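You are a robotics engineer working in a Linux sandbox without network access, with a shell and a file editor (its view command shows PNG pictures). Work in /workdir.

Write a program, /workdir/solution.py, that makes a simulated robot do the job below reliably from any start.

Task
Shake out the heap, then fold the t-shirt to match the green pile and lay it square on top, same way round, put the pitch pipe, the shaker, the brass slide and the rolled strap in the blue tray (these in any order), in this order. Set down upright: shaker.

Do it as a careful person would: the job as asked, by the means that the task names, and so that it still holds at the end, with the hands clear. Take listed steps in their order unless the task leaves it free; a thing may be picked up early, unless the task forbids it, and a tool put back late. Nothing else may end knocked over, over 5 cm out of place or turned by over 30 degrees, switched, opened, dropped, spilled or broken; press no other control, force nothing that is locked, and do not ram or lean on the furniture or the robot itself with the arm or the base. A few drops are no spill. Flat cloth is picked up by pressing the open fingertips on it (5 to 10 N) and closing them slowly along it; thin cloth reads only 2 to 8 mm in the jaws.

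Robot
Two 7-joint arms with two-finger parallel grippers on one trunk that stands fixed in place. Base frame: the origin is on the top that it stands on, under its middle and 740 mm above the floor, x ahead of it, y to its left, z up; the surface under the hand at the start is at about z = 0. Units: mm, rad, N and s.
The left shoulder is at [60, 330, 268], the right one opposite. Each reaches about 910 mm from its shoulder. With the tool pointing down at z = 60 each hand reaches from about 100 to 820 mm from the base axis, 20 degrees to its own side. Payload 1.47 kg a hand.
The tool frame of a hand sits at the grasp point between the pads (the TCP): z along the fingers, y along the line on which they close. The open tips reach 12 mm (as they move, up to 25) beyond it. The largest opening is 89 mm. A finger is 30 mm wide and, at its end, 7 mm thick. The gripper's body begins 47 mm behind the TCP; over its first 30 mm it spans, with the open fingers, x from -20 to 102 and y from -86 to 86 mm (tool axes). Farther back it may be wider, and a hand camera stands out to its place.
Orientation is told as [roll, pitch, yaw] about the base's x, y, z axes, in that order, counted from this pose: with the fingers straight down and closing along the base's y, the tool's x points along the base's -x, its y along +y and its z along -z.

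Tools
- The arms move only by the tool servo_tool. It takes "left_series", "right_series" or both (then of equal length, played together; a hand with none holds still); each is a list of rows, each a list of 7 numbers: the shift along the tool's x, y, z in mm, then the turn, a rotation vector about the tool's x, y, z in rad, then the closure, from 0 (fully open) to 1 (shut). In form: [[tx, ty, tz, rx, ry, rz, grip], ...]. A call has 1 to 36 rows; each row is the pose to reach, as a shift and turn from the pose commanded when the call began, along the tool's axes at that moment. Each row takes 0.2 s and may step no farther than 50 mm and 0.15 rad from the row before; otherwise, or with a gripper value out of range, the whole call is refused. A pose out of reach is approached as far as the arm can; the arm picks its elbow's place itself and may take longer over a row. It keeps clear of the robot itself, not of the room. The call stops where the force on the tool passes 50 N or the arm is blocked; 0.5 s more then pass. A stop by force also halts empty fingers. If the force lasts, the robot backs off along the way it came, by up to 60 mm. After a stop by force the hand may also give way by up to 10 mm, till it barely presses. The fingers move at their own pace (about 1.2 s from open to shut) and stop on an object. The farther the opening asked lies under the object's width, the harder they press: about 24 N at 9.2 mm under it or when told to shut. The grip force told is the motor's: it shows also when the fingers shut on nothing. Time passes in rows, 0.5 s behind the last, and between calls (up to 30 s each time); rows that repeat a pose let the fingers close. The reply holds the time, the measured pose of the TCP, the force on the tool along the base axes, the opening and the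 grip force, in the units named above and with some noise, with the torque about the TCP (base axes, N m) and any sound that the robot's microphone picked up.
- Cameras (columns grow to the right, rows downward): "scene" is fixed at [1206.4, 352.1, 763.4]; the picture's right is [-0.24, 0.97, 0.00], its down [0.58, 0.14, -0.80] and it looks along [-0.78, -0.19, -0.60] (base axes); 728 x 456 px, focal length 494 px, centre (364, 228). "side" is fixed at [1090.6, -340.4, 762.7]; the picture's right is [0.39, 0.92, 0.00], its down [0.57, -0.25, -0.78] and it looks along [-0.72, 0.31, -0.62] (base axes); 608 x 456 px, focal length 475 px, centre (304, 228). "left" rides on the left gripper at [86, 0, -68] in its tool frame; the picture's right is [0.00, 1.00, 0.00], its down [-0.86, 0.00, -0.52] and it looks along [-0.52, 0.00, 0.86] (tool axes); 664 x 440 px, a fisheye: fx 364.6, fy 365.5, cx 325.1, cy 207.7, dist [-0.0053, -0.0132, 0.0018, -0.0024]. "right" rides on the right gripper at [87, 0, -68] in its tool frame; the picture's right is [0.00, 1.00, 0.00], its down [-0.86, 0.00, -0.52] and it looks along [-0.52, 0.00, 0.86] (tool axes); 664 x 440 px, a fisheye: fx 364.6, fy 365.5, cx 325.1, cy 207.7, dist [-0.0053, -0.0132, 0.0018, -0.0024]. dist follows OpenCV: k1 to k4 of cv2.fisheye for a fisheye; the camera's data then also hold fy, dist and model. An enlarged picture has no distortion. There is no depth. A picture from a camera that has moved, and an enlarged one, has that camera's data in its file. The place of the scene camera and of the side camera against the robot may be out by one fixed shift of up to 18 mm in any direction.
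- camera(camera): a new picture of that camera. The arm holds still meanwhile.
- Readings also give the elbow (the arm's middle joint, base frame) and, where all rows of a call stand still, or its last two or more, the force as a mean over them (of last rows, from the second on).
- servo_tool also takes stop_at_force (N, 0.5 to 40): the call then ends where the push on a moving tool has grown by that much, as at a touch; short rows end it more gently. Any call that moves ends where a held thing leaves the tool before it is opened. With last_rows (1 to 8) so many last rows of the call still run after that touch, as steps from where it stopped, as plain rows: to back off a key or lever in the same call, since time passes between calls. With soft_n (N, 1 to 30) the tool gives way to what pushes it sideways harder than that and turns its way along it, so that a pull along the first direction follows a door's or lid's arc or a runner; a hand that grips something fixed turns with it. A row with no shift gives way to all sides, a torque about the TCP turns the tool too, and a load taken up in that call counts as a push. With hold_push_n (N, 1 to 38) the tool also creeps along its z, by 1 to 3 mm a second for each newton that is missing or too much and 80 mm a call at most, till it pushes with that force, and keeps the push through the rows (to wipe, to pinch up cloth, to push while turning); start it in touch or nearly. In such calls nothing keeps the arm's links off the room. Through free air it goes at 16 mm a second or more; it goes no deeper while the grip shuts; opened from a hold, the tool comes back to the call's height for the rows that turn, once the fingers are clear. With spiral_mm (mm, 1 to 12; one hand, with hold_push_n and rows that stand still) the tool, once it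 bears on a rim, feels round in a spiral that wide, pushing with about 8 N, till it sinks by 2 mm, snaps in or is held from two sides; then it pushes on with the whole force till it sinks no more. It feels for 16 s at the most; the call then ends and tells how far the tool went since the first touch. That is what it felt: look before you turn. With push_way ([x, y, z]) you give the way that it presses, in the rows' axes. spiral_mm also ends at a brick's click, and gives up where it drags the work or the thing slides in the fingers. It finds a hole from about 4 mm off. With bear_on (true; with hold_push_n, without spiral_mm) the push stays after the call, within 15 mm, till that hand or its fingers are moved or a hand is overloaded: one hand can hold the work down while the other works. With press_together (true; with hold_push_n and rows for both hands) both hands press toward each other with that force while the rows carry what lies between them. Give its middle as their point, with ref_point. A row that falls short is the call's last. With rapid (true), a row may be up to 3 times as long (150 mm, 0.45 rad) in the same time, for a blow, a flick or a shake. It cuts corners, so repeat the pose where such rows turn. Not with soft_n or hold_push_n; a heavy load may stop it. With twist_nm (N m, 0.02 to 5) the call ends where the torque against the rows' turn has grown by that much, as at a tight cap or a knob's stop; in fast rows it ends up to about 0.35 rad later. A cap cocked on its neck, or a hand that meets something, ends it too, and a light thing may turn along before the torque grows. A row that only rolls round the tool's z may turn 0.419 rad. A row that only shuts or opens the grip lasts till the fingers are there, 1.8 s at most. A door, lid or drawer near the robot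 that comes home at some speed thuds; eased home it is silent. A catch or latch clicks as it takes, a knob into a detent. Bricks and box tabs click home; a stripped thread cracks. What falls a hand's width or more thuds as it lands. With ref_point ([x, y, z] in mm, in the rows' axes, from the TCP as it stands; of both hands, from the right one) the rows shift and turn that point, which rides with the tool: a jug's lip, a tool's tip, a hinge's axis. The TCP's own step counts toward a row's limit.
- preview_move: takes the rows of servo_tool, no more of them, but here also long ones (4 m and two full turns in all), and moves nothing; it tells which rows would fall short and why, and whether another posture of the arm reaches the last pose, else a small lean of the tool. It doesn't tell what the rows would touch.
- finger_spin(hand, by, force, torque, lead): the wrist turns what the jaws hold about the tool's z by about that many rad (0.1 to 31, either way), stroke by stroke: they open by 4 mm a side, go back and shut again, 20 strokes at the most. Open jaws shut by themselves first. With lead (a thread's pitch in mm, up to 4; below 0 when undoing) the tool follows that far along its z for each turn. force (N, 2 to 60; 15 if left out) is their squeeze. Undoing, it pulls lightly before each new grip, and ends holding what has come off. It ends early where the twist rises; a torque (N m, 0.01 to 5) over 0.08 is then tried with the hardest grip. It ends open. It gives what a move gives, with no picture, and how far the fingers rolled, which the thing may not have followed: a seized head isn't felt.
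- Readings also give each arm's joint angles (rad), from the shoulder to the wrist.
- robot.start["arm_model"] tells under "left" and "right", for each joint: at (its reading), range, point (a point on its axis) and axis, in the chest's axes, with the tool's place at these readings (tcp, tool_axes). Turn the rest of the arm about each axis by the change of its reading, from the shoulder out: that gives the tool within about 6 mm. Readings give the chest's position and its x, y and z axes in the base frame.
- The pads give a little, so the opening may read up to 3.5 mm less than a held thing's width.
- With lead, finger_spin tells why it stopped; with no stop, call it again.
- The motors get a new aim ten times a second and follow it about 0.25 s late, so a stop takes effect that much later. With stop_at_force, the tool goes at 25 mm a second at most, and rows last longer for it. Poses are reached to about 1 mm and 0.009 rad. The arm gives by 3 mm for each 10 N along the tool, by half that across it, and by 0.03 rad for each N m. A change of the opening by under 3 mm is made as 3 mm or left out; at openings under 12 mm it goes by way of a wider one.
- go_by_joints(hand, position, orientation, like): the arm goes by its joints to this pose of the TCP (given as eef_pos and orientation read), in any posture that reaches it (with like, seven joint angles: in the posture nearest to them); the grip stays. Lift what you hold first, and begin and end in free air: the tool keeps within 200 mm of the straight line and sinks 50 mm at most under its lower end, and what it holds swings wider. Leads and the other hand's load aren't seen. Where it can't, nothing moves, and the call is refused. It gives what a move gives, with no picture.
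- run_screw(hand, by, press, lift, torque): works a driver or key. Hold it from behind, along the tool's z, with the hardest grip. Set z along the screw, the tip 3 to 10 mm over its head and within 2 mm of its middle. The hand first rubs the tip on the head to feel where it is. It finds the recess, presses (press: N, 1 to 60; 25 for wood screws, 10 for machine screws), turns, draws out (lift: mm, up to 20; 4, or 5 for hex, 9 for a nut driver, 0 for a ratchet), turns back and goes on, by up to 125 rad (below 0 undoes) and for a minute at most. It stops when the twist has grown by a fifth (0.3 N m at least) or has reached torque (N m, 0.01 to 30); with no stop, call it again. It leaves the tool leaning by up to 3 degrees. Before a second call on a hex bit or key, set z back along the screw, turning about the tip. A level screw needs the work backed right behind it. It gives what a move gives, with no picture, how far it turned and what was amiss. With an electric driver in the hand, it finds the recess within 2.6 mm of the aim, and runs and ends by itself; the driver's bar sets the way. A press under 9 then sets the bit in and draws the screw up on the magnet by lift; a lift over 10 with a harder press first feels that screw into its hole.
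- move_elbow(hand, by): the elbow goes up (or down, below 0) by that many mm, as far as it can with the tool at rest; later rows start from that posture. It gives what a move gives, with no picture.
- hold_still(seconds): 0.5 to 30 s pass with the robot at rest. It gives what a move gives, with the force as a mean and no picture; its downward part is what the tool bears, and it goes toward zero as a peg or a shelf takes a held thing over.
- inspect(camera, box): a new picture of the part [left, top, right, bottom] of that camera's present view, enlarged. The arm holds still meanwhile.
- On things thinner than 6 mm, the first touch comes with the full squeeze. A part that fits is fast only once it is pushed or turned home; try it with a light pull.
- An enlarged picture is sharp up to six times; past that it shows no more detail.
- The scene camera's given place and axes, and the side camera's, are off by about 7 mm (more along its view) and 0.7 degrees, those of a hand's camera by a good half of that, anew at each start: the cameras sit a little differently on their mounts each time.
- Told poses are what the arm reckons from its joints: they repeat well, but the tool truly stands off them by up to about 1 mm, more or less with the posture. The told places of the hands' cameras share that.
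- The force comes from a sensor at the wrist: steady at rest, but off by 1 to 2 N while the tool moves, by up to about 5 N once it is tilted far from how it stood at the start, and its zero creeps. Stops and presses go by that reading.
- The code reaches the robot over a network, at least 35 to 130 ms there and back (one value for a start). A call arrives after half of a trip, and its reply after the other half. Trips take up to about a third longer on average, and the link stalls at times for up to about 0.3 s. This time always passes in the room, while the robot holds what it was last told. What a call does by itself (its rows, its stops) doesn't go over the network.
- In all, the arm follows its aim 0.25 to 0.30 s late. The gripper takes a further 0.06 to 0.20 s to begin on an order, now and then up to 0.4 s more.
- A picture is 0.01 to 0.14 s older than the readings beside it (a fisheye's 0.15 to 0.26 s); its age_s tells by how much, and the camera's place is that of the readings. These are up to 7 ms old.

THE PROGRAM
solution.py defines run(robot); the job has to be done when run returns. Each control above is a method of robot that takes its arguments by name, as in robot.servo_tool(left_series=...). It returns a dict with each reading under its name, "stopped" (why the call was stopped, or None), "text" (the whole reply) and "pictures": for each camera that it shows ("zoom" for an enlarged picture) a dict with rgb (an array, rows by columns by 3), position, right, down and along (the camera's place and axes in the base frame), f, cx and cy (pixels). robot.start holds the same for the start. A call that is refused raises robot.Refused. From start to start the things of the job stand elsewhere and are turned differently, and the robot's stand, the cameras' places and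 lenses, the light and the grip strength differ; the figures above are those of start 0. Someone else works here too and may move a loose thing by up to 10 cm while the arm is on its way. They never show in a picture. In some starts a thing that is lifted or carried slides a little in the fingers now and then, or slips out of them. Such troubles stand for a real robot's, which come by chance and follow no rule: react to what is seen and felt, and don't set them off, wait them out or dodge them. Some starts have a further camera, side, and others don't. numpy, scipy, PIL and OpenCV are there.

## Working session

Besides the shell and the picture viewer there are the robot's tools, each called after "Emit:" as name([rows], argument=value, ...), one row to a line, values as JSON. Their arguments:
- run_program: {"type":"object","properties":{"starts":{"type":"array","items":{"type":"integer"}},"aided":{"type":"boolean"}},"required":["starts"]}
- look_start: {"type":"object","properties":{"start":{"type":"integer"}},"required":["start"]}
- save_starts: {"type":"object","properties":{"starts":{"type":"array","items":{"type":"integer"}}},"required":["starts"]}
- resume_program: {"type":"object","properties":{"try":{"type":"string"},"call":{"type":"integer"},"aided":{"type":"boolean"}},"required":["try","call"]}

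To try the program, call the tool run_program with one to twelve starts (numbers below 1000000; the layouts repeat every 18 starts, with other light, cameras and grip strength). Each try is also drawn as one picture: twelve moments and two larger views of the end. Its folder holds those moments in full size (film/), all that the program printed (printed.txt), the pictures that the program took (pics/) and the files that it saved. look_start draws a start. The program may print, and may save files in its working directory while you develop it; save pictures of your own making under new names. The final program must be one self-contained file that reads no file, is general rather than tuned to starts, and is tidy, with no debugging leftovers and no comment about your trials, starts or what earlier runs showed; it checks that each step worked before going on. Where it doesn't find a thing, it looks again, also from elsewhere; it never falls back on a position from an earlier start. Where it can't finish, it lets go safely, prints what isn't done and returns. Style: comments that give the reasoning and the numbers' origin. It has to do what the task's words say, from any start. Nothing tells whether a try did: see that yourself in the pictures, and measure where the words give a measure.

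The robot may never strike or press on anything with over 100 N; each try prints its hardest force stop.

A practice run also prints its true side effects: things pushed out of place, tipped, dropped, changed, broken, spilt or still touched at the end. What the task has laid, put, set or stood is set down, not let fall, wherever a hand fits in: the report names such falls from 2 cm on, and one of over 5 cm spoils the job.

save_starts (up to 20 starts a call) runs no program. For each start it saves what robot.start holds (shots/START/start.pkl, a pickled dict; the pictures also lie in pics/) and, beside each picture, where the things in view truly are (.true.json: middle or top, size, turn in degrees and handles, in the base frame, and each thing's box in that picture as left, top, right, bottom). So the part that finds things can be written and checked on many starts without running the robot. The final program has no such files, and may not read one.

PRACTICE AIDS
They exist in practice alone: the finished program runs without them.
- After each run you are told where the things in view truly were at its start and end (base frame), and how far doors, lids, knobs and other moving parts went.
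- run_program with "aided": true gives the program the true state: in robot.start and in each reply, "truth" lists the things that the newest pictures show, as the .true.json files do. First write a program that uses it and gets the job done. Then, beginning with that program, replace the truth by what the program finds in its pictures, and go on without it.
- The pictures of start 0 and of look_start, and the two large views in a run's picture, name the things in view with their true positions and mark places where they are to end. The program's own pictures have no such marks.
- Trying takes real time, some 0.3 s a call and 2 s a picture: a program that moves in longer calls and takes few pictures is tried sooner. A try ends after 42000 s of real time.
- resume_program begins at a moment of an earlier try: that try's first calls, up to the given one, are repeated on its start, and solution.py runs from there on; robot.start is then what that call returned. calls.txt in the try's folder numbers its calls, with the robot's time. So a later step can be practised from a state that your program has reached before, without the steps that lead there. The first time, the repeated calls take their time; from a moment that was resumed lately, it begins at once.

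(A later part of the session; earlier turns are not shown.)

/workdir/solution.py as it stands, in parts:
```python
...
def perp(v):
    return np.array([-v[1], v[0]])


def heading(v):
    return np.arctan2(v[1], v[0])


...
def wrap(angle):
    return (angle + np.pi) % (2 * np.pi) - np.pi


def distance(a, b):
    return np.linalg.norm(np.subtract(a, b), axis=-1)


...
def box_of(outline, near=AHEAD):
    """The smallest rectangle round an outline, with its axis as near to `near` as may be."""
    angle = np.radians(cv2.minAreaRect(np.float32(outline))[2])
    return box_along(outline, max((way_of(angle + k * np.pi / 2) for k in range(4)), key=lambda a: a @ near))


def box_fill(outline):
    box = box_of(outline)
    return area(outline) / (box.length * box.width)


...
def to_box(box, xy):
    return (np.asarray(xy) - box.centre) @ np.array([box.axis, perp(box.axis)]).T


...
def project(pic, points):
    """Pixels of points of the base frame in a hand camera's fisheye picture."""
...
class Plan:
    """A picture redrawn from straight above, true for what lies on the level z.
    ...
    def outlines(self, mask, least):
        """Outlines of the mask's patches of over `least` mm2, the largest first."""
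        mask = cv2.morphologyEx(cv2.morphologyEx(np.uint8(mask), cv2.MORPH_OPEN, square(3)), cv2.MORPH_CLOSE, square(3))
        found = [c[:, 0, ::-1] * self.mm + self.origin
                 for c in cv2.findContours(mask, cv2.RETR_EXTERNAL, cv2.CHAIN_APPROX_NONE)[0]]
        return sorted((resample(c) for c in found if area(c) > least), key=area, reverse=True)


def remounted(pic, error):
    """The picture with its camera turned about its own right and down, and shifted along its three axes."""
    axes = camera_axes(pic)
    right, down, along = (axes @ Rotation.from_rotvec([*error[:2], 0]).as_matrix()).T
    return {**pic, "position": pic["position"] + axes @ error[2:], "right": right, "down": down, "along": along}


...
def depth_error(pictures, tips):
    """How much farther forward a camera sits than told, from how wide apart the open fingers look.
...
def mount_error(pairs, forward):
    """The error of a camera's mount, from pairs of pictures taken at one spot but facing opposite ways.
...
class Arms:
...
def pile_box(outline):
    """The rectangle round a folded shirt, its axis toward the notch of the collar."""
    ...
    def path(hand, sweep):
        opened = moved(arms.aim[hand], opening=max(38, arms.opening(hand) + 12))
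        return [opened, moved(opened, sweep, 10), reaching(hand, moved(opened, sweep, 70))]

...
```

Emit:
run_program(starts=[216,217,218,219,220,224,226,228,229,231,232,233])

```text
start 216: the program ran to its end; ended at 277 s after 186 calls; force stops 0; side effects: none; picture: runs/022_start216/film.png
truly, at the start (base frame, mm): green t-shirt middle [620.0, -365.0, 34.0], its own corners (two of the hem, then the upper outer ends) [[551.0, -367.0, 2.0], [607.0, -366.0, 1.0], [652.0, -457.0, 1.0], [558.0, -285.0, 5.0]], the middle of its top edge [712.0, -367.0, 2.0], 21% lying open; pitch pipe middle [236.0, 471.0, 9.0], turned -90.0 degrees; lesson box top [454.0, 429.0, 4.0], turned -92.0 degrees; shaker middle [219.0, 401.0, 26.0], turned -100.0 degrees; brass slide middle [298.0, 468.0, 25.0], turned -85.0 degrees; rolled strap middle [320.0, 366.0, 20.0], turned -90.0 degrees; folded green t-shirt middle [318.0, -247.0, 39.0], turned -71.0 degrees; folded green t-shirt middle [316.0, -242.0, 18.0], turned -74.0 degrees; shirt board middle [314.0, -245.0, 4.0], turned -73.0 degrees
truly, at the end (base frame, mm): green t-shirt middle [314.0, -249.0, 63.0], its own corners (two of the hem, then the upper outer ends) [[385.0, -185.0, 58.0], [429.0, -264.0, 59.0], [323.0, -262.0, 61.0], [293.0, -206.0, 63.0]], the middle of its top edge [409.0, -220.0, 57.0], 29% lying open; pitch pipe middle [492.0, 453.0, 13.0], turned -121.0 degrees; lesson box top [454.0, 430.0, 4.0], turned -92.0 degrees; shaker middle [420.0, 395.0, 30.0], turned -102.0 degrees; brass slide middle [490.0, 387.0, 29.0], turned -87.0 degrees; rolled strap middle [421.0, 464.0, 24.0], turned -92.0 degrees; blue tray middle [454.0, 430.0, 18.0], turned -92.0 degrees
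Done.

start 217: the program ran to its end; ended at 321 s after 207 calls; force stops 0; side effects: none; picture: runs/022_start217/film.png
truly, at the start (base frame, mm): green t-shirt middle [577.0, -372.0, 34.0], its own corners (two of the hem, then the upper outer ends) [[508.0, -367.0, 2.0], [563.0, -372.0, 1.0], [598.0, -468.0, 1.0], [524.0, -286.0, 5.0]], the middle of its top edge [667.0, -385.0, 2.0], 21% lying open; pitch pipe middle [184.0, 424.0, 9.0], turned -102.0 degrees; lesson box top [398.0, 416.0, 4.0], turned -87.0 degrees; shaker middle [175.0, 321.0, 26.0], turned -107.0 degrees; brass slide middle [259.0, 407.0, 25.0], turned -60.0 degrees; rolled strap middle [256.0, 332.0, 20.0], turned -99.0 degrees
truly, at the end (base frame, mm): green t-shirt middle [272.0, -329.0, 66.0], its own corners (two of the hem, then the upper outer ends) [[353.0, -315.0, 59.0], [336.0, -346.0, 66.0], [295.0, -386.0, 60.0], [280.0, -309.0, 65.0]], the middle of its top edge [381.0, -337.0, 51.0], 26% lying open; pitch pipe middle [433.0, 442.0, 13.0], turned -115.0 degrees; lesson box top [398.0, 416.0, 4.0], turned -87.0 degrees; shaker middle [368.0, 378.0, 30.0], turned -103.0 degrees; brass slide middle [439.0, 376.0, 29.0], turned -63.0 degrees; rolled strap middle [360.0, 443.0, 24.0], turned -96.0 degrees; blue tray middle [398.0, 416.0, 18.0], turned -87.0 degrees; folded green t-shirt middle [289.0, -328.0, 39.0], turned -97.0 degrees; folded green t-shirt middle [287.0, -330.0, 18.0], turned -100.0 degrees
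Trying again: a move was stopped: stopped in row 5 (left hand): the held thing left the tool; the commanded pose is now the measured one
Done.

start 218: the program ran to its end; ended at 274 s after 198 calls; force stops 0; side effects: none; picture: runs/022_start218/film.png
truly, at the start (base frame, mm): green t-shirt middle [562.0, -426.0, 34.0], its own corners (two of the hem, then the upper outer ends) [[493.0, -426.0, 2.0], [549.0, -427.0, 1.0], [590.0, -520.0, 1.0], [504.0, -344.0, 5.0]], the middle of its top edge [654.0, -432.0, 2.0], 21% lying open; pitch pipe middle [190.0, 268.0, 9.0], turned -87.0 degrees; lesson box top [400.0, 269.0, 4.0], turned -88.0 degrees; shaker middle [174.0, 188.0, 26.0], turned -91.0 degrees; brass slide middle [271.0, 268.0, 25.0], turned -67.0 degrees; rolled strap middle [254.0, 175.0, 20.0], turned -98.0 degrees; blue tray middle [400.0, 269.0, 18.0], turned -88.0 degrees; napkin middle [582.0, 262.0, 18.0], its own corners [[606.0, 371.0, 1.0], [562.0, 289.0, 2.0], [546.0, 130.0, 1.0], [634.0, 239.0, 1.0]], 26% lying open
truly, at the end (base frame, mm): green t-shirt middle [281.0, -473.0, 64.0], its own corners (two of the hem, then the upper outer ends) [[359.0, -441.0, 67.0], [354.0, -467.0, 58.0], [317.0, -521.0, 60.0], [308.0, -486.0, 68.0]], the middle of its top edge [383.0, -460.0, 57.0], 25% lying open; pitch pipe middle [438.0, 296.0, 13.0], turned -85.0 degrees; lesson box top [400.0, 269.0, 4.0], turned -88.0 degrees; shaker middle [368.0, 231.0, 30.0], turned -93.0 degrees; brass slide middle [440.0, 230.0, 29.0], turned -69.0 degrees; rolled strap middle [363.0, 295.0, 24.0], turned -95.0 degrees; folded green t-shirt middle [291.0, -470.0, 39.0], turned -87.0 degrees; folded green t-shirt middle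 [291.0, -466.0, 18.0], turned -90.0 degrees; shirt board middle [289.0, -468.0, 4.0], turned -88.0 degrees
Trying again: a move was stopped: stopped in row 4 (left hand): the held thing left the tool; the commanded pose is now the measured one
Done.

start 219: the program ran to its end; ended at 291 s after 199 calls; force stops 0; side effects: none; picture: runs/022_start219/film.png
truly, at the start (base frame, mm): green t-shirt middle [639.0, -255.0, 34.0], its own corners (two of the hem, then the upper outer ends) [[570.0, -251.0, 2.0], [625.0, -255.0, 1.0], [662.0, -350.0, 1.0], [584.0, -170.0, 5.0]], the middle of its top edge [730.0, -265.0, 2.0], 21% lying open; pitch pipe middle [240.0, 508.0, 9.0], turned -89.0 degrees; lesson box top [446.0, 490.0, 4.0], turned -94.0 degrees; shaker middle [228.0, 420.0, 26.0], turned -106.0 degrees; brass slide middle [314.0, 516.0, 25.0], turned -103.0 degrees; rolled strap middle [313.0, 421.0, 20.0], turned -98.0 degrees; folded green t-shirt middle [363.0, -249.0, 39.0], turned -85.0 degrees; folded green t-shirt middle [363.0, -243.0, 18.0], turned -87.0 degrees
truly, at the end (base frame, mm): green t-shirt middle [348.0, -251.0, 66.0], its own corners (two of the hem, then the upper outer ends) [[409.0, -214.0, 62.0], [406.0, -253.0, 68.0], [371.0, -328.0, 56.0], [370.0, -246.0, 77.0]], the middle of its top edge [462.0, -248.0, 51.0], 25% lying open; pitch pipe middle [487.0, 513.0, 13.0], turned -92.0 degrees; lesson box top [446.0, 490.0, 4.0], turned -94.0 degrees; shaker middle [411.0, 455.0, 30.0], turned -109.0 degrees; brass slide middle [482.0, 449.0, 29.0], turned -110.0 degrees; rolled strap middle [411.0, 523.0, 24.0], turned -101.0 degrees; blue tray middle [446.0, 490.0, 18.0], turned -94.0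 degrees
Trying again: the pitch pipe was missed
Done.

start 220: the program ran to its end; ended at 271 s after 184 calls; force stops 0; side effects: none; picture: runs/022_start220/film.png
truly, at the start (base frame, mm): green t-shirt middle [633.0, -292.0, 34.0], its own corners (two of the hem, then the upper outer ends) [[564.0, -286.0, 2.0], [620.0, -292.0, 1.0], [652.0, -388.0, 1.0], [581.0, -206.0, 5.0]], the middle of its top edge [723.0, -306.0, 2.0], 21% lying open; pitch pipe middle [228.0, 506.0, 9.0], turned -77.0 degrees; lesson box top [439.0, 500.0, 4.0], turned -90.0 degrees; shaker middle [239.0, 416.0, 26.0], turned -61.0 degrees; brass slide middle [305.0, 525.0, 25.0], turned -86.0 degrees; rolled strap middle [309.0, 445.0, 20.0], turned -87.0 degrees; folded green t-shirt middle [335.0, -202.0, 39.0], turned -110.0 degrees; folded green t-shirt middle [333.0, -195.0, 18.0], turned -112.0 degrees; shirt board middle [333.0, -198.0, 4.0], turned -111.0 degrees
truly, at the end (base frame, mm): green t-shirt middle [330.0, -196.0, 64.0], its own corners (two of the hem, then the upper outer ends) [[418.0, -189.0, 59.0], [388.0, -215.0, 59.0], [311.0, -250.0, 59.0], [358.0, -212.0, 67.0]], the middle of its top edge [432.0, -238.0, 51.0], 27% lying open; pitch pipe middle [476.0, 524.0, 13.0], turned -78.0 degrees; lesson box top [439.0, 500.0, 4.0], turned -90.0 degrees; shaker middle [405.0, 462.0, 30.0], turned -61.0 degrees; brass slide middle [476.0, 458.0, 29.0], turned -86.0 degrees; rolled strap middle [402.0, 529.0, 24.0], turned -87.0 degrees; blue tray middle [439.0, 500.0, 18.0], turned -90.0 degrees
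Done.

start 224: the program ran to its end; ended at 266 s after 191 calls; force stops 0; side effects: none; picture: runs/022_start224/film.png
truly, at the start (base frame, mm): green t-shirt middle [630.0, -328.0, 34.0], its own corners (two of the hem, then the upper outer ends) [[562.0, -316.0, 2.0], [617.0, -327.0, 1.0], [642.0, -425.0, 1.0], [585.0, -237.0, 5.0]], the middle of its top edge [719.0, -349.0, 2.0], 21% lying open; pitch pipe middle [219.0, 468.0, 9.0], turned -104.0 degrees; lesson box top [444.0, 458.0, 4.0], turned -93.0 degrees; shaker middle [222.0, 384.0, 26.0], turned -97.0 degrees; brass slide middle [313.0, 448.0, 25.0], turned -110.0 degrees; rolled strap middle [304.0, 378.0, 20.0], turned -111.0 degrees; folded green t-shirt middle [373.0, -261.0, 39.0], turned -89.0 degrees; folded green t-shirt middle [371.0, -258.0, 18.0], turned -92.0 degrees; shirt board middle [370.0, -258.0, 4.0], turned -91.0 degrees
truly, at the end (base frame, mm): green t-shirt middle [365.0, -258.0, 64.0], its own corners (two of the hem, then the upper outer ends) [[437.0, -222.0, 65.0], [465.0, -278.0, 63.0], [412.0, -213.0, 64.0], [383.0, -268.0, 67.0]], the middle of its top edge [473.0, -257.0, 53.0], 26% lying open; pitch pipe middle [484.0, 481.0, 13.0], turned -106.0 degrees; lesson box top [444.0, 458.0, 4.0], turned -93.0 degrees; shaker middle [409.0, 423.0, 30.0], turned -99.0 degrees; brass slide middle [480.0, 415.0, 29.0], turned -111.0 degrees; rolled strap middle [407.0, 488.0, 24.0], turned -113.0 degrees; blue tray middle [444.0, 458.0, 18.0], turned -93.0 degrees
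Done.

start 226: the program ran to its end; ended at 328 s after 209 calls; force stops 0; side effects: none; picture: runs/022_start226/film.png
truly, at the start (base frame, mm): green t-shirt middle [617.0, -477.0, 34.0], its own corners (two of the hem, then the upper outer ends) [[548.0, -483.0, 2.0], [604.0, -479.0, 1.0], [653.0, -569.0, 1.0], [551.0, -401.0, 5.0]], the middle of its top edge [708.0, -475.0, 2.0], 21% lying open; pitch pipe middle [241.0, 303.0, 9.0], turned -80.0 degrees; lesson box top [445.0, 314.0, 4.0], turned -88.0 degrees; shaker middle [244.0, 231.0, 26.0], turned -81.0 degrees; brass slide middle [309.0, 314.0, 25.0], turned -85.0 degrees; rolled strap middle [319.0, 214.0, 20.0], turned -84.0 degrees; blue tray middle [445.0, 314.0, 18.0], turned -88.0 degrees; napkin middle [632.0, 312.0, 18.0], its own corners [[656.0, 421.0, 1.0], [612.0, 339.0, 2.0], [596.0, 180.0, 1.0], [684.0, 289.0, 1.0]], 26% lying open; folded green t-shirt middle [330.0, -397.0, 39.0], turned -84.0 degrees; folded green t-shirt middle [330.0, -390.0, 18.0], turned -87.0 degrees; shirt board middle [327.0, -394.0, 4.0], turned -85.0 degrees
truly, at the end (base frame, mm): green t-shirt middle [324.0, -398.0, 64.0], its own corners (two of the hem, then the upper outer ends) [[388.0, -373.0, 58.0], [413.0, -402.0, 66.0], [380.0, -455.0, 58.0], [339.0, -363.0, 67.0]], the middle of its top edge [428.0, -405.0, 63.0], 26% lying open; pitch pipe middle [484.0, 345.0, 13.0], turned -79.0 degrees; lesson box top [445.0, 315.0, 4.0], turned -88.0 degrees; shaker middle [417.0, 282.0, 30.0], turned -79.0 degrees; brass slide middle [484.0, 274.0, 29.0], turned -83.0 degrees; rolled strap middle [407.0, 342.0, 24.0], turned -82.0 degrees; folded green t-shirt middle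 [330.0, -397.0, 39.0], turned -84.0 degrees; folded green t-shirt middle [330.0, -390.0, 18.0], turned -87.0 degrees; shirt board middle [327.0, -394.0, 4.0], turned -85.0 degrees
Done.

start 228: the program ran to its end; ended at 302 s after 221 calls; force stops 0; side effects: none; picture: runs/022_start228/film.png
truly, at the start (base frame, mm): green t-shirt middle [631.0, -441.0, 34.0], its own corners (two of the hem, then the upper outer ends) [[561.0, -439.0, 2.0], [617.0, -441.0, 1.0], [655.0, -536.0, 1.0], [574.0, -357.0, 5.0]], the middle of its top edge [722.0, -450.0, 2.0], 21% lying open; pitch pipe middle [237.0, 366.0, 9.0], turned -86.0 degrees; lesson box top [448.0, 352.0, 4.0], turned -89.0 degrees; shaker middle [231.0, 289.0, 26.0], turned -111.0 degrees; brass slide middle [298.0, 380.0, 25.0], turned -57.0 degrees; rolled strap middle [306.0, 287.0, 20.0], turned -67.0 degrees; blue tray middle [448.0, 352.0, 18.0], turned -89.0 degrees; napkin middle [632.0, 362.0, 18.0], its own corners [[656.0, 471.0, 1.0], [612.0, 389.0, 2.0], [596.0, 230.0, 1.0], [684.0, 339.0, 1.0]], 26% lying open; folded green t-shirt middle [331.0, -386.0, 39.0], turned -67.0 degrees
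truly, at the end (base frame, mm): green t-shirt middle [320.0, -389.0, 64.0], its own corners (two of the hem, then the upper outer ends) [[377.0, -310.0, 67.0], [386.0, -370.0, 67.0], [368.0, -461.0, 65.0], [347.0, -358.0, 63.0]], the middle of its top edge [415.0, -345.0, 52.0], 27% lying open; pitch pipe middle [484.0, 377.0, 13.0], turned -89.0 degrees; lesson box top [448.0, 352.0, 4.0], turned -89.0 degrees; shaker middle [417.0, 316.0, 30.0], turned -111.0 degrees; brass slide middle [487.0, 309.0, 29.0], turned -56.0 degrees; rolled strap middle [410.0, 379.0, 24.0], turned -65.0 degrees; folded green t-shirt middle [331.0, -386.0, 39.0], turned -67.0 degrees; folded green t-shirt middle [328.0, -384.0, 18.0], turned -69.0 degrees; shirt board middle [327.0, -384.0, 4.0], turned -68.0 degrees
Trying again: the pitch pipe was missed
Done.

start 229: the program ran to its end; ended at 261 s after 197 calls; force stops 0; side effects: none; picture: runs/022_start229/film.png
truly, at the start (base frame, mm): green t-shirt middle [640.0, -394.0, 34.0], its own corners (two of the hem, then the upper outer ends) [[571.0, -390.0, 2.0], [627.0, -394.0, 1.0], [662.0, -490.0, 1.0], [586.0, -309.0, 5.0]], the middle of its top edge [731.0, -405.0, 2.0], 21% lying open; pitch pipe middle [220.0, 406.0, 9.0], turned -90.0 degrees; lesson box top [443.0, 391.0, 4.0], turned -92.0 degrees; shaker middle [246.0, 330.0, 26.0], turned -80.0 degrees; brass slide middle [306.0, 423.0, 25.0], turned -100.0 degrees; rolled strap middle [318.0, 341.0, 20.0], turned -86.0 degrees; blue tray middle [443.0, 391.0, 18.0], turned -92.0 degrees; napkin middle [632.0, 412.0, 18.0], its own corners [[656.0, 521.0, 1.0], [612.0, 439.0, 2.0], [596.0, 280.0, 1.0], [684.0, 389.0, 1.0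]], 26% lying open
truly, at the end (base frame, mm): green t-shirt middle [328.0, -364.0, 65.0], its own corners (two of the hem, then the upper outer ends) [[409.0, -375.0, 61.0], [383.0, -388.0, 67.0], [320.0, -417.0, 70.0], [348.0, -365.0, 70.0]], the middle of its top edge [428.0, -405.0, 51.0], 26% lying open; pitch pipe middle [483.0, 416.0, 13.0], turned -93.0 degrees; lesson box top [444.0, 391.0, 4.0], turned -92.0 degrees; shaker middle [409.0, 355.0, 30.0], turned -82.0 degrees; brass slide middle [481.0, 349.0, 29.0], turned -103.0 degrees; rolled strap middle [408.0, 421.0, 24.0], turned -87.0 degrees; folded green t-shirt middle [343.0, -372.0, 39.0], turned -110.0 degrees; folded green t-shirt middle [341.0, -365.0, 18.0], turned -113.0 degrees; blue tray middle [444.0, 391.0, 18.0], turned -92.0 degrees; shirt board middle [342.0, -368.0, 4.0], turned -112.0 degrees
Done.

start 231: the program ran to its end; ended at 278 s after 187 calls; force stops 0; side effects: none; picture: runs/022_start231/film.png
truly, at the start (base frame, mm): green t-shirt middle [584.0, -168.0, 34.0], its own corners (two of the hem, then the upper outer ends) [[515.0, -161.0, 2.0], [571.0, -167.0, 1.0], [603.0, -264.0, 1.0], [532.0, -81.0, 5.0]], the middle of its top edge [674.0, -181.0, 2.0], 21% lying open; pitch pipe middle [171.0, 564.0, 9.0], turned -89.0 degrees; lesson box top [397.0, 525.0, 4.0], turned -91.0 degrees; shaker middle [190.0, 487.0, 26.0], turned -88.0 degrees; brass slide middle [272.0, 556.0, 25.0], turned -64.0 degrees; rolled strap middle [253.0, 487.0, 20.0], turned -75.0 degrees; folded green t-shirt middle [305.0, -212.0, 39.0], turned -92.0 degrees; folded green t-shirt middle [303.0, -211.0, 18.0], turned -95.0 degrees; shirt board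 middle [302.0, -209.0, 4.0], turned -94.0 degrees
truly, at the end (base frame, mm): green t-shirt middle [292.0, -206.0, 66.0], its own corners (two of the hem, then the upper outer ends) [[357.0, -190.0, 62.0], [357.0, -211.0, 71.0], [273.0, -271.0, 58.0], [320.0, -177.0, 68.0]], the middle of its top edge [411.0, -204.0, 51.0], 25% lying open; pitch pipe middle [434.0, 547.0, 13.0], turned -60.0 degrees; lesson box top [397.0, 525.0, 4.0], turned -91.0 degrees; shaker middle [362.0, 488.0, 30.0], turned -89.0 degrees; brass slide middle [435.0, 485.0, 29.0], turned -68.0 degrees; rolled strap middle [361.0, 555.0, 24.0], turned -76.0 degrees; blue tray middle [397.0, 525.0, 18.0], turned -91.0 degrees; napkin middle [582.0, 562.0, 18.0], its own corners [[606.0, 671.0, 1.0], [562.0, 589.0, 2.0], [546.0, 430.0, 1.0], [634.0, 539.0, 1.0]], 26% lying open
Done.

start 232: the program ran to its end; ended at 300 s after 211 calls; force stops 0; side effects: none; picture: runs/022_start232/film.png
truly, at the start (base frame, mm): green t-shirt middle [524.0, -496.0, 34.0], its own corners (two of the hem, then the upper outer ends) [[455.0, -494.0, 2.0], [511.0, -496.0, 1.0], [550.0, -591.0, 1.0], [467.0, -413.0, 5.0]], the middle of its top edge [616.0, -504.0, 2.0], 21% lying open; pitch pipe middle [135.0, 216.0, 9.0], turned -98.0 degrees; lesson box top [347.0, 190.0, 4.0], turned -94.0 degrees; shaker middle [149.0, 149.0, 26.0], turned -82.0 degrees; brass slide middle [220.0, 204.0, 25.0], turned -91.0 degrees; rolled strap middle [218.0, 113.0, 20.0], turned -82.0 degrees; blue tray middle [347.0, 190.0, 18.0], turned -94.0 degrees; napkin middle [532.0, 212.0, 18.0], its own corners [[556.0, 321.0, 1.0], [512.0, 239.0, 2.0], [496.0, 80.0, 1.0], [584.0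, 189.0, 1.0]], 26% lying open
truly, at the end (base frame, mm): green t-shirt middle [235.0, -572.0, 64.0], its own corners (two of the hem, then the upper outer ends) [[336.0, -563.0, 65.0], [310.0, -624.0, 68.0], [220.0, -637.0, 61.0], [234.0, -579.0, 70.0]], the middle of its top edge [335.0, -593.0, 60.0], 25% lying open; pitch pipe middle [387.0, 212.0, 13.0], turned -86.0 degrees; lesson box top [347.0, 190.0, 4.0], turned -94.0 degrees; shaker middle [307.0, 158.0, 30.0], turned 2.0 degrees; brass slide middle [382.0, 144.0, 29.0], turned -95.0 degrees; rolled strap middle [312.0, 222.0, 24.0], turned -86.0 degrees; folded green t-shirt middle [243.0, -573.0, 39.0], turned -110.0 degrees; folded green t-shirt middle [241.0, -566.0, 18.0], turned -113.0 degrees; shirt board middle [241.0, -569.0, 4.0], turned -111.0 degrees
Trying again: a move was stopped: stopped in row 6 (left hand): the held thing left the tool; the commanded pose is now the measured one
Done.

start 233: the program ran to its end; ended at 273 s after 184 calls; force stops 0; side effects: none; picture: runs/022_start233/film.png
truly, at the start (base frame, mm): green t-shirt middle [642.0, -196.0, 34.0], its own corners (two of the hem, then the upper outer ends) [[573.0, -195.0, 2.0], [628.0, -196.0, 1.0], [668.0, -290.0, 1.0], [584.0, -113.0, 5.0]], the middle of its top edge [733.0, -203.0, 2.0], 21% lying open; pitch pipe middle [242.0, 501.0, 9.0], turned -71.0 degrees; lesson box top [448.0, 489.0, 4.0], turned -94.0 degrees; shaker middle [220.0, 414.0, 26.0], turned -95.0 degrees; brass slide middle [323.0, 510.0, 25.0], turned -85.0 degrees; rolled strap middle [320.0, 437.0, 20.0], turned -100.0 degrees; blue tray middle [448.0, 489.0, 18.0], turned -94.0 degrees; folded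 green t-shirt middle [345.0, -246.0, 39.0], turned -80.0 degrees; folded green t-shirt middle [345.0, -237.0, 18.0], turned -83.0 degrees; shirt board middle [342.0, -244.0, 4.0], turned -82.0 degrees
truly, at the end (base frame, mm): green t-shirt middle [343.0, -249.0, 62.0], its own corners (two of the hem, then the upper outer ends) [[422.0, -196.0, 64.0], [433.0, -253.0, 67.0], [364.0, -323.0, 59.0], [372.0, -258.0, 75.0]], the middle of its top edge [448.0, -238.0, 54.0], 27% lying open; pitch pipe middle [487.0, 510.0, 13.0], turned -75.0 degrees; lesson box top [448.0, 489.0, 4.0], turned -94.0 degrees; shaker middle [412.0, 454.0, 30.0], turned -101.0 degrees; brass slide middle [483.0, 446.0, 29.0], turned -89.0 degrees; rolled strap middle [412.0, 520.0, 24.0], turned -103.0 degrees; blue tray middle [448.0, 489.0, 18.0], turned -94.0 degrees
Done.
```

```bash
cd /workdir && cat dev/final.py && cat dev/util.py && ls runs/022_start216 runs/022_start216/pics runs/022_start216/film && sed -n 1,20p runs/022_start216/calls.txt
```

```text
"""usage: final.py run out [starts]: the enlarged picture of the laid shirt, per start"""
import sys,glob,cv2,numpy as np,re
run,out=sys.argv[1:3]; ss=sys.argv[3:] or [d.split('start')[1] for d in sorted(glob.glob(f'runs/{run}_start*'))]
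ims=[]
for s in ss:
    d=f'runs/{run}_start{s}'; L=open(d+'/log.txt').read()
    m=re.search(r'SKETCH (\d+) near[^\n]*\n(?:[^\n]*\n)?LAID Box\(centre=array\(\[\s*([-\d.]+)\s*,\s*([-\d.]+)',L)
    if not m: im=np.zeros((330,330,3),np.uint8)
    else:
        im=cv2.imread(f'{d}/k{int(m[1]):02d}_near.jpg'); h,w=im.shape[:2]; r=int(h-(float(m[2])-60)); c=int(w-(float(m[3])+850))
        im=cv2.copyMakeBorder(im,165,165,165,165,0)[r:r+330,c:c+330]
        im=np.clip(im*(150/max(60,np.median(im[120:200,120:200,1]))),0,255).astype(np.uint8)
    im=cv2.resize(im,None,fx=1.5,fy=1.5,interpolation=cv2.INTER_CUBIC); cv2.putText(im,s,(3,20),0,0.7,(255,255,255),2); ims.append(im)
while len(ims)%4: ims.append(ims[0]*0)
cv2.imwrite(out,np.vstack([np.hstack(ims[i:i+4]) for i in range(0,len(ims),4)]))
import json, sys, glob, os
sys.path.insert(0,'/workdir/dev')
from base import *
def load(png):
    p = json.load(open(png[:-4]+'.json'))
    for k in ('position','right','down','along','dist'):
        if k in p: p[k]=np.array(p[k],float)
    p['rgb']=cv2.imread(png)[:,:,::-1].copy()
    return p
def ortho(pic, x0,x1,y0,y1, z=0, s=1.0):
    # rows: x from far (x1) to near (x0); cols: y from left (y1) to right (y0)
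    X,Y=np.meshgrid(np.arange(x1,x0,-1/s),np.arange(y1,y0,-1/s),indexing='ij')
    uv=project(pic,np.stack([X,Y,np.full_like(X,z)],-1)).astype(np.float32)
    return cv2.remap(pic['rgb'],uv[...,0],uv[...,1],cv2.INTER_LINEAR)
runs/022_start216:
calls.txt
film
film.png
pics
printed.txt
solution.py

runs/022_start216/film:
00_0s.png
01_22s.png
02_42s.png
03_57s.png
04_76s.png
05_98s.png
06_121s.png
07_147s.png
08_176s.png
09_201s.png
10_239s.png
11_277s.png

runs/022_start216/pics:
000_left.json
000_left.png
000_right.json
000_right.png
000_scene.json
000_scene.png
000_side.json
000_side.png
003_right.json
003_right.png
006_left.json
006_left.png
008_right.json
008_right.png
009_left.json
009_left.png
011_right.json
011_right.png
012_left.json
012_left.png
015_right.json
015_right.png
016_left.json
016_left.png
018_right.json
018_right.png
019_left.json
019_left.png
024_right.json
024_right.png
026_right.json
026_right.png
028_right.json
028_right.png
044_left.json
044_left.png
058_left.json
058_left.png
061_left.json
061_left.png
079_left.json
079_left.png
094_left.json
094_left.png
122_left.json
122_left.png
125_right.json
125_right.png
153_right.json
153_right.png
155_left.json
155_left.png
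158_left.json
158_left.png
169_left.json
169_left.png
172_left.json
172_left.png
182_left.json
182_left.png
185_left.json
185_left.png
195_left.json
195_left.png
198_left.json
198_left.png
200_left.json
200_left.png
203_left.json
203_left.png
213_left.json
213_left.png
215_left.json
215_left.png
1 2.6 s servo_tool
2 4.3 s servo_tool
3 4.4 s camera
4 6.3 s servo_tool
5 6.4 s camera
6 9.1 s servo_tool
7 9.1 s camera
8 9.2 s camera
9 10.8 s servo_tool
10 10.9 s camera
11 11.0 s camera
12 14.4 s servo_tool
13 14.5 s camera
14 14.6 s camera
15 16.2 s servo_tool
16 16.2 s camera
17 16.3 s camera
18 18.5 s servo_tool
19 21.8 s servo_tool
20 23.2 s servo_tool
```

View /workdir/runs/022_start232/film.png

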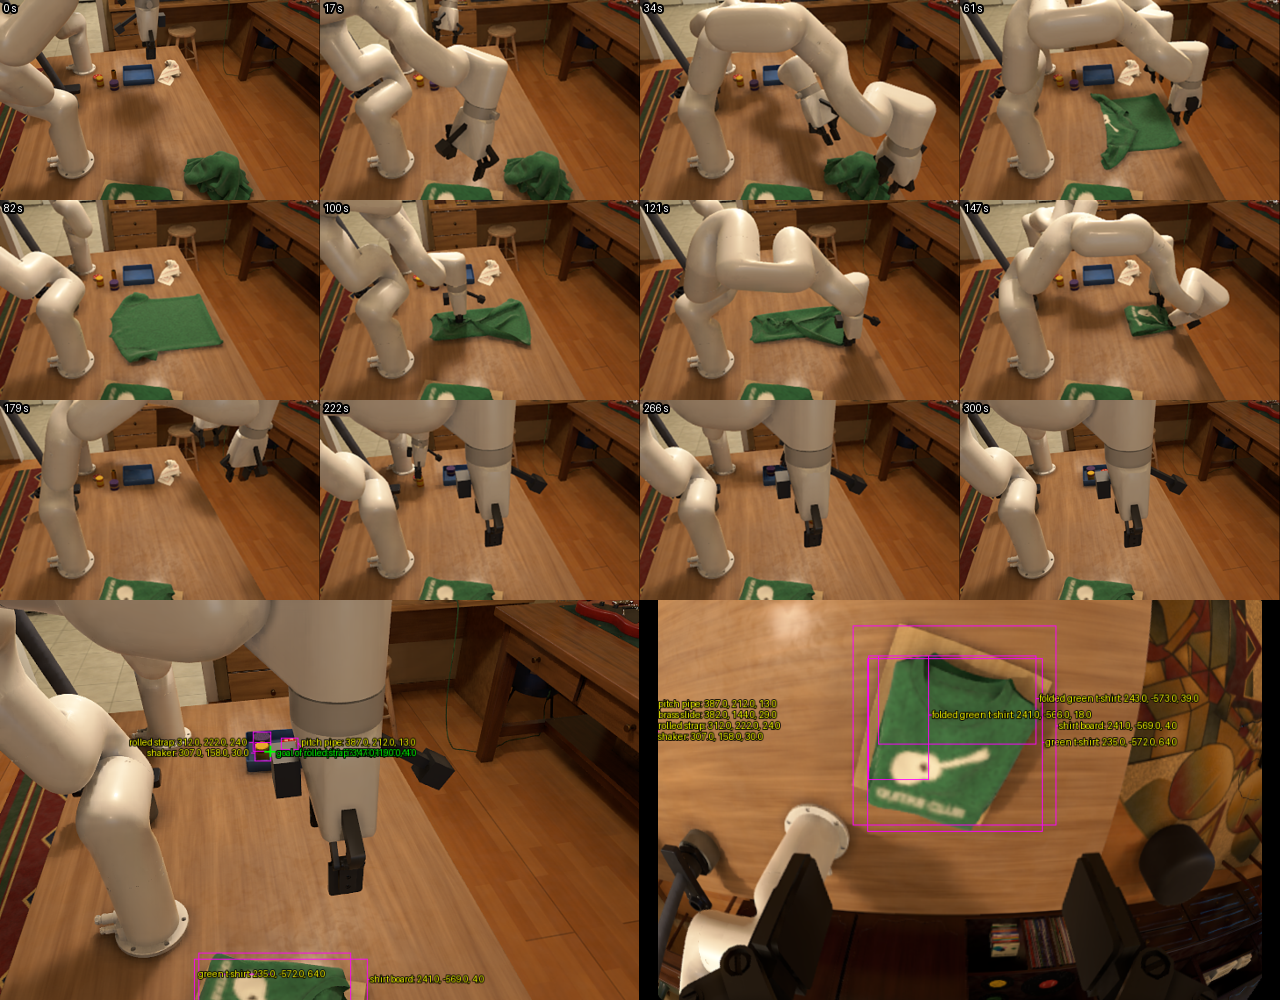

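```bash
cd /workdir && cat > dev/measure.py <<'EOF'
"""usage: measure.py run out [starts]: measures the laid shirt against the pile, from a final build's pictures"""
import sys,glob,json,cv2,numpy as np,os
sys.path.insert(0,'/workdir')
import solution as S
def load(png):
    p=json.load(open(png[:-4]+'.json'))
    for k in ('position','right','down','along','dist'):
        if k in p: p[k]=np.array(p[k],float)
    p['rgb']=cv2.imread(png)[:,:,::-1].copy(); return p
run,out=sys.argv[1:3]; ss=sys.argv[3:] or [d.split('start')[1] for d in sorted(glob.glob(f'runs/{run}_start*'))]
ims=[]
for s in ss:
    d=f'runs/{run}_start{s}'
    fs=sorted(glob.glob(d+'/pics/*_right.png'))[1:]
    pics=[load(f) for f in fs]
    # the calibration pictures: heights 600,300,300,600
    k=next(i for i in range(len(pics)-3) if pics[i+1]['position'][2]<360 and pics[i+2]['position'][2]<360)
    cal=pics[k:k+4]; p=cal[-1]
    x=-0.857*p['down']-0.516*p['along']; z=-0.516*p['down']+0.857*p['along']
    tips=p['position']-87*x+68*z+15*x+12*z
    m=S.mount_error([(cal[0],cal[3]),(cal[1],cal[2])],S.depth_error(cal,tips))
    def outline(pic,level,near):
        plan=S.Plan(S.remounted(pic,m),level,mm=1.0)
        os_=[o for o in plan.outlines(plan.green,12000) if S.distance(o.mean(0),near)<120]
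        return plan,os_[0]
    near=pics[-1]['position'][:2]
    plan0,o0=outline(pics[-2],47,near); plan1,o1=outline(pics[-1],62,near)
    pile=S.pile_box(o0)
    own=S.box_of(o1,pile.axis)
    u,v=S.to_box(pile,o1).T
    ang=np.degrees(S.wrap(S.heading(own.axis)-S.heading(pile.axis)))
    # how far the outline stands out past the rectangle of its own straight edges
    a,b=S.to_box(own,o1).T
    out_=[]
    for along,across,half in ((a,b,own.length/2),(b,a,own.width/2)):
        for sg in (1,-1):
            prof=[(sg*across)[np.abs(along-t)<3].max() for t in np.arange(-0.75*half,0.75*half,5)]
            out_.append((sg*across).max()-np.median(prof))
    print(f"{s}: pile {pile.length:.0f}x{pile.width:.0f} shirt {own.length:.0f}x{own.width:.0f} turn {ang:+.1f} "
          f"edges collar {u.max()-pile.length/2:+.0f} fold {-u.min()-pile.length/2:+.0f} left {v.max()-pile.width/2:+.0f} right {-v.min()-pile.width/2:+.0f} "
          f"fill {S.box_fill(o1):.2f}/{S.box_fill(o0):.2f} out(l,r,c,f) {np.round(out_).astype(int)}")
    # drawn with the collar up
    g=np.arange(-160,160,1/1.5); U,V=np.meshgrid(-g,-g,indexing='ij')
    xy=pile.centre+U[...,None]*pile.axis+V[...,None]*S.perp(pile.axis)
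    uv=S.project(S.remounted(pics[-1],m),np.dstack([xy,np.full(U.shape,62)])).astype(np.float32)
    im=cv2.remap(pics[-1]['rgb'],uv[...,0],uv[...,1],cv2.INTER_CUBIC)[:,:,::-1].astype(float)
    im=np.clip(im*(130/max(50,np.median(im[180:300,180:300,1]))),0,255).astype(np.uint8).copy()
    cv2.rectangle(im,(int(240-pile.width*.75),int(240-pile.length*.75)),(int(240+pile.width*.75),int(240+pile.length*.75)),(255,0,255),1)
    cv2.putText(im,s,(3,20),0,0.7,(255,255,255),2); ims.append(im)
while len(ims)%4: ims.append(ims[0]*0)
cv2.imwrite(out,np.vstack([np.hstack(ims[i:i+4]) for i in range(0,len(ims),4)]))
EOF
timeout 500 python3 dev/measure.py 022 viz/m022.jpg
```

```text
216: pile 216x179 shirt 215x207 turn +2.1 edges collar +6 fold -6 left +13 right +16 fill 0.92/0.92 out(l,r,c,f) [3 1 5 2]
217: pile 217x180 shirt 216x200 turn +1.1 edges collar -3 fold +2 left +8 right +13 fill 0.89/0.92 out(l,r,c,f) [2 5 9 1]
218: pile 215x179 shirt 208x182 turn -0.9 edges collar -1 fold -5 left +2 right +2 fill 0.92/0.92 out(l,r,c,f) [4 1 6 1]
219: pile 217x179 shirt 224x184 turn +1.7 edges collar +7 fold +1 left +5 right +1 fill 0.88/0.92 out(l,r,c,f) [ 4  4 11  3]
220: pile 217x179 shirt 224x188 turn +2.0 edges collar +10 fold -2 left +13 right -3 fill 0.89/0.92 out(l,r,c,f) [ 5  3 10  1]
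224: pile 216x179 shirt 224x191 turn -0.1 edges collar +8 fold +0 left +11 right +1 fill 0.87/0.92 out(l,r,c,f) [ 5  4 10  5]
226: pile 217x179 shirt 217x200 turn +0.9 edges collar +4 fold -2 left +7 right +14 fill 0.85/0.92 out(l,r,c,f) [ 6 13  8  2]
228: pile 216x179 shirt 215x202 turn -0.1 edges collar -0 fold -0 left +17 right +6 fill 0.88/0.92 out(l,r,c,f) [ 7  5 10  1]
229: pile 217x179 shirt 222x194 turn -1.2 edges collar -2 fold +8 left +8 right +8 fill 0.88/0.92 out(l,r,c,f) [ 4  3 10  3]
231: pile 217x178 shirt 233x182 turn +1.4 edges collar +13 fold +3 left +8 right -4 fill 0.88/0.93 out(l,r,c,f) [ 6  3 10  3]
232: pile 217x179 shirt 217x185 turn -0.4 edges collar +0 fold -0 left +2 right +4 fill 0.89/0.92 out(l,r,c,f) [5 5 9 1]
233: pile 217x180 shirt 225x195 turn +2.7 edges collar +14 fold -2 left +11 right +4 fill 0.90/0.92 out(l,r,c,f) [ 5  5 12  0]
```

View /workdir/viz/m022.jpg

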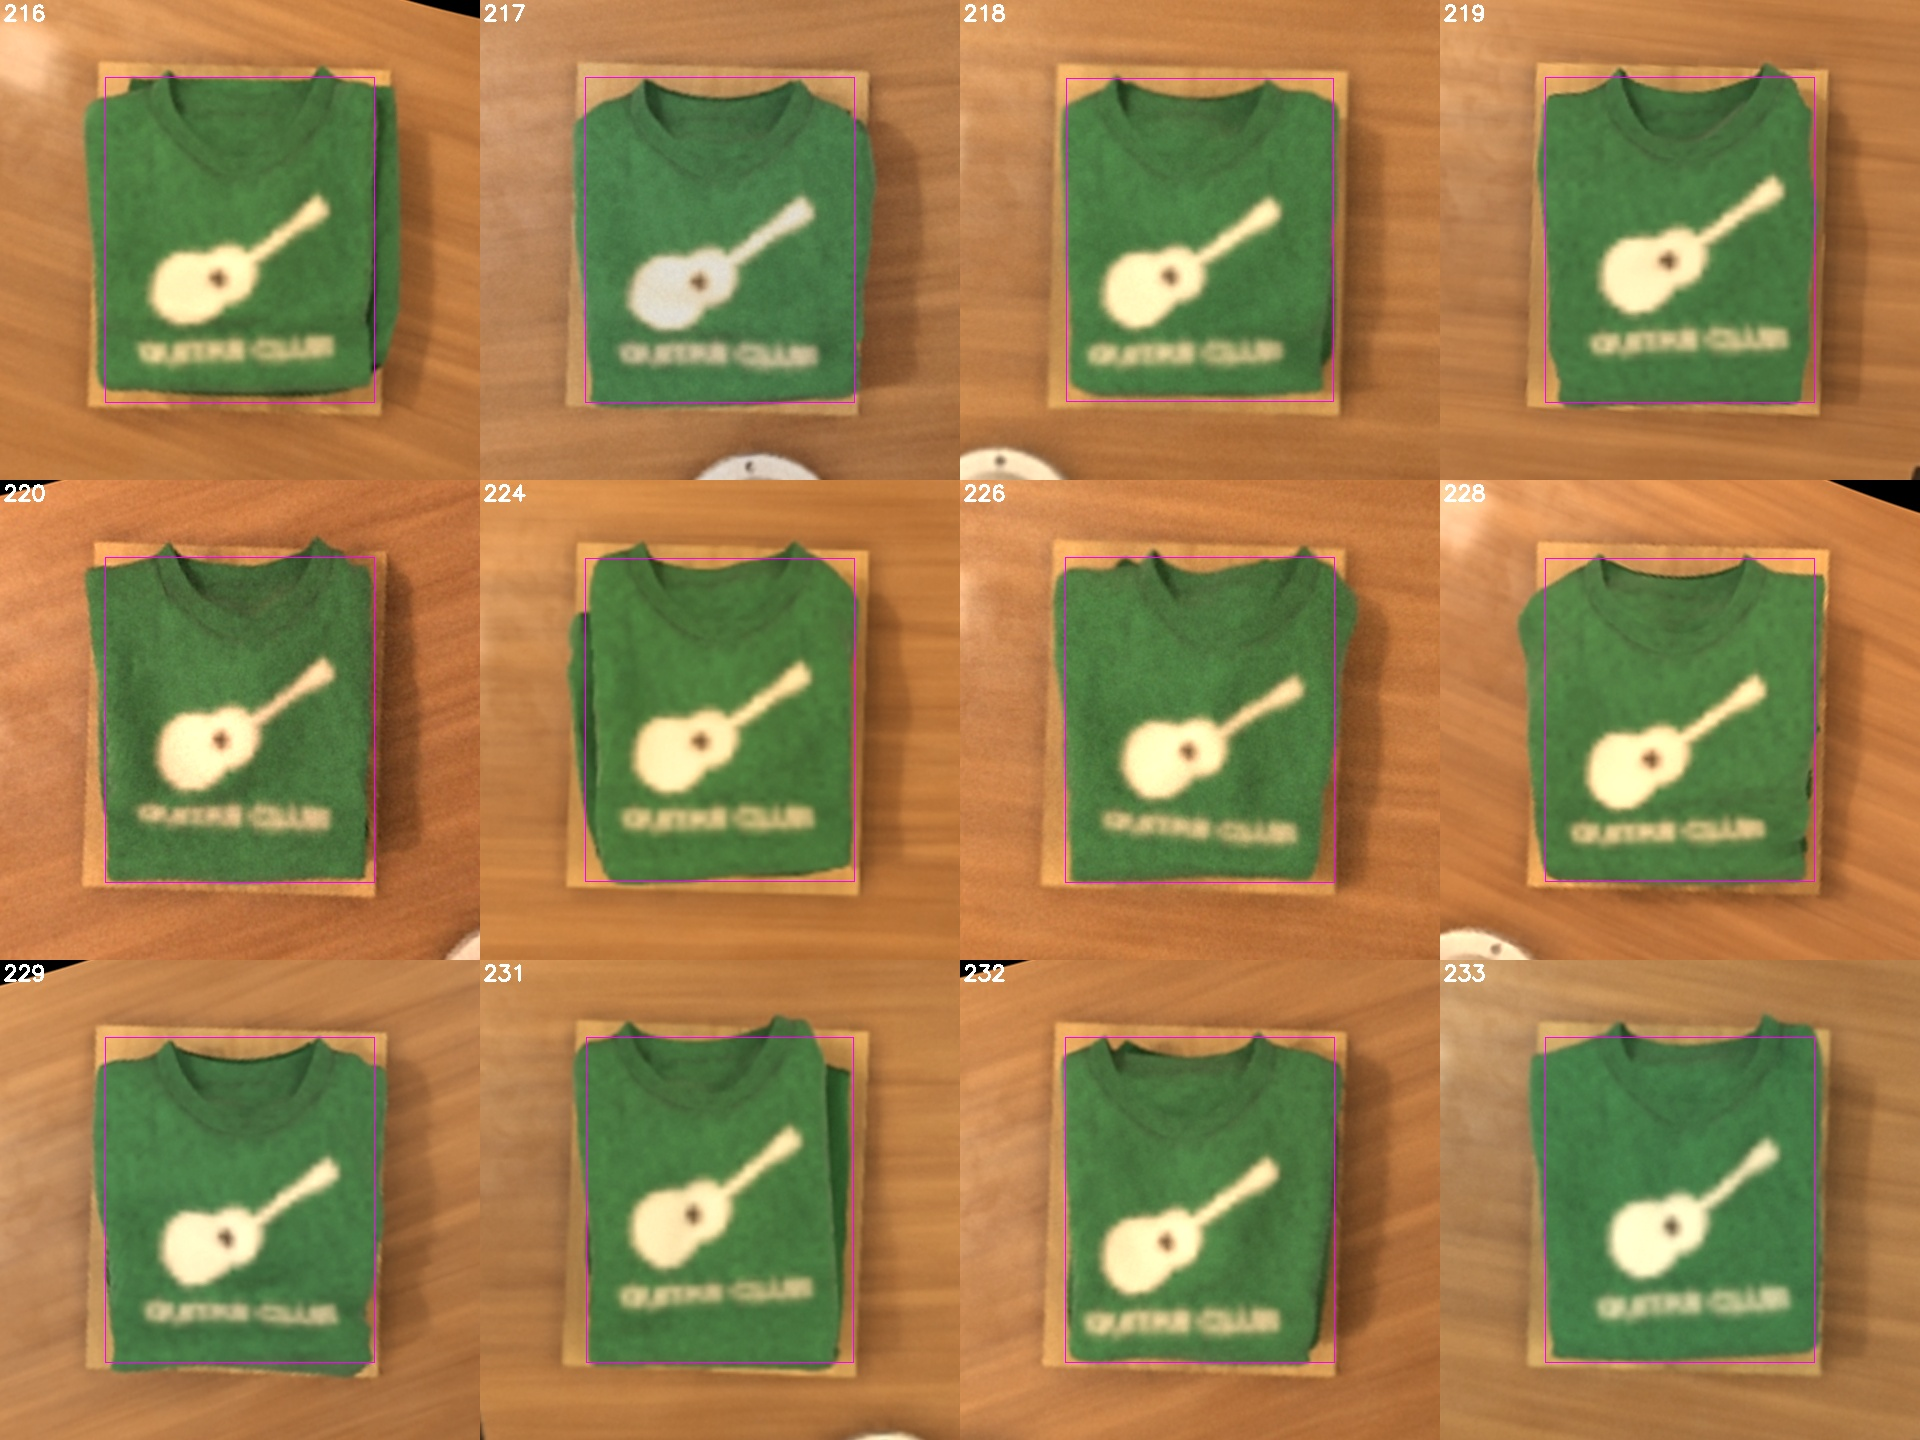

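```bash
cd /workdir && cat > dev/tail.py <<'EOF'
"""usage: tail.py run out starts: the left hand's pictures from the time of the small things on"""
import sys,glob,cv2,numpy as np,os
run,out=sys.argv[1:3]
rows=[]
for s in sys.argv[3:]:
    d=f'runs/{run}_start{s}/pics'
    last=int(os.path.basename(sorted(glob.glob(d+'/*_right.png'))[-1])[:3])
    fs=[f for f in sorted(glob.glob(d+'/*_left.png')) if int(os.path.basename(f)[:3])>last]
    ims=[]
    for f in fs:
        im=cv2.resize(cv2.imread(f)[40:380,100:560],None,fx=0.7,fy=0.7,interpolation=cv2.INTER_AREA)
        cv2.putText(im,s+' '+os.path.basename(f)[:3],(3,16),0,0.55,(255,255,255),2); ims.append(im)
    while len(ims)%6: ims.append(ims[0]*0)
    rows+=[np.hstack(ims[i:i+6]) for i in range(0,len(ims),6)]
cv2.imwrite(out,np.vstack(rows))
EOF
python3 dev/tail.py 022 viz/t1.jpg 232 217; python3 dev/tail.py 022 viz/t2.jpg 218 219 228; for s in 217 218 219 226 228 232; do echo $s; cat runs/022_start$s/printed.txt; done; tail -60 runs/022_start232/calls.txt | tr '\n' ';'
```

```text
217
Trying again: a move was stopped: stopped in row 5 (left hand): the held thing left the tool; the commanded pose is now the measured one
Done.
218
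Trying again: a move was stopped: stopped in row 4 (left hand): the held thing left the tool; the commanded pose is now the measured one
Done.
219
Trying again: the pitch pipe was missed
Done.
226
Done.
228
Trying again: the pitch pipe was missed
Done.
232
Trying again: a move was stopped: stopped in row 6 (left hand): the held thing left the tool; the commanded pose is now the measured one
Done.
152 215.3 s servo_tool;153 216.3 s servo_tool;154 217.4 s servo_tool;155 219.0 s servo_tool;156 219.1 s camera;157 219.4 s preview_move;158 220.6 s servo_tool;159 220.7 s camera;160 222.1 s servo_tool;161 224.3 s servo_tool;162 225.8 s servo_tool;163 227.5 s servo_tool;164 229.3 s servo_tool;165 230.3 s go_by_joints;166 231.6 s go_by_joints;167 233.4 s servo_tool;168 233.5 s camera;169 233.7 s preview_move;170 235.9 s servo_tool;171 236.0 s camera;172 237.1 s servo_tool;173 239.3 s servo_tool;174 240.8 s servo_tool;175 246.0 s servo_tool;176 250.0 s servo_tool;177 251.2 s servo_tool;178 252.2 s servo_tool;179 254.1 s servo_tool;180 254.2 s camera;181 255.8 s servo_tool;182 255.9 s camera;183 256.2 s preview_move;184 257.6 s servo_tool;185 257.7 s camera;186 259.0 s servo_tool;187 260.6 s servo_tool;188 262.6 s servo_tool;189 265.7 s servo_tool;190 270.2 s servo_tool;191 271.2 s servo_tool;192 272.3 s servo_tool;193 273.9 s servo_tool;194 274.0 s camera;195 275.5 s servo_tool;196 275.6 s camera;197 275.8 s preview_move;198 278.5 s servo_tool;199 278.6 s camera;200 279.7 s servo_tool;201 281.5 s servo_tool;202 283.3 s servo_tool;203 286.9 s servo_tool;204 291.2 s servo_tool;205 292.4 s servo_tool;206 294.3 s servo_tool;207 296.1 s servo_tool;208 296.1 s camera;209 297.7 s servo_tool;210 297.8 s camera;211 299.6 s servo_tool;
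```

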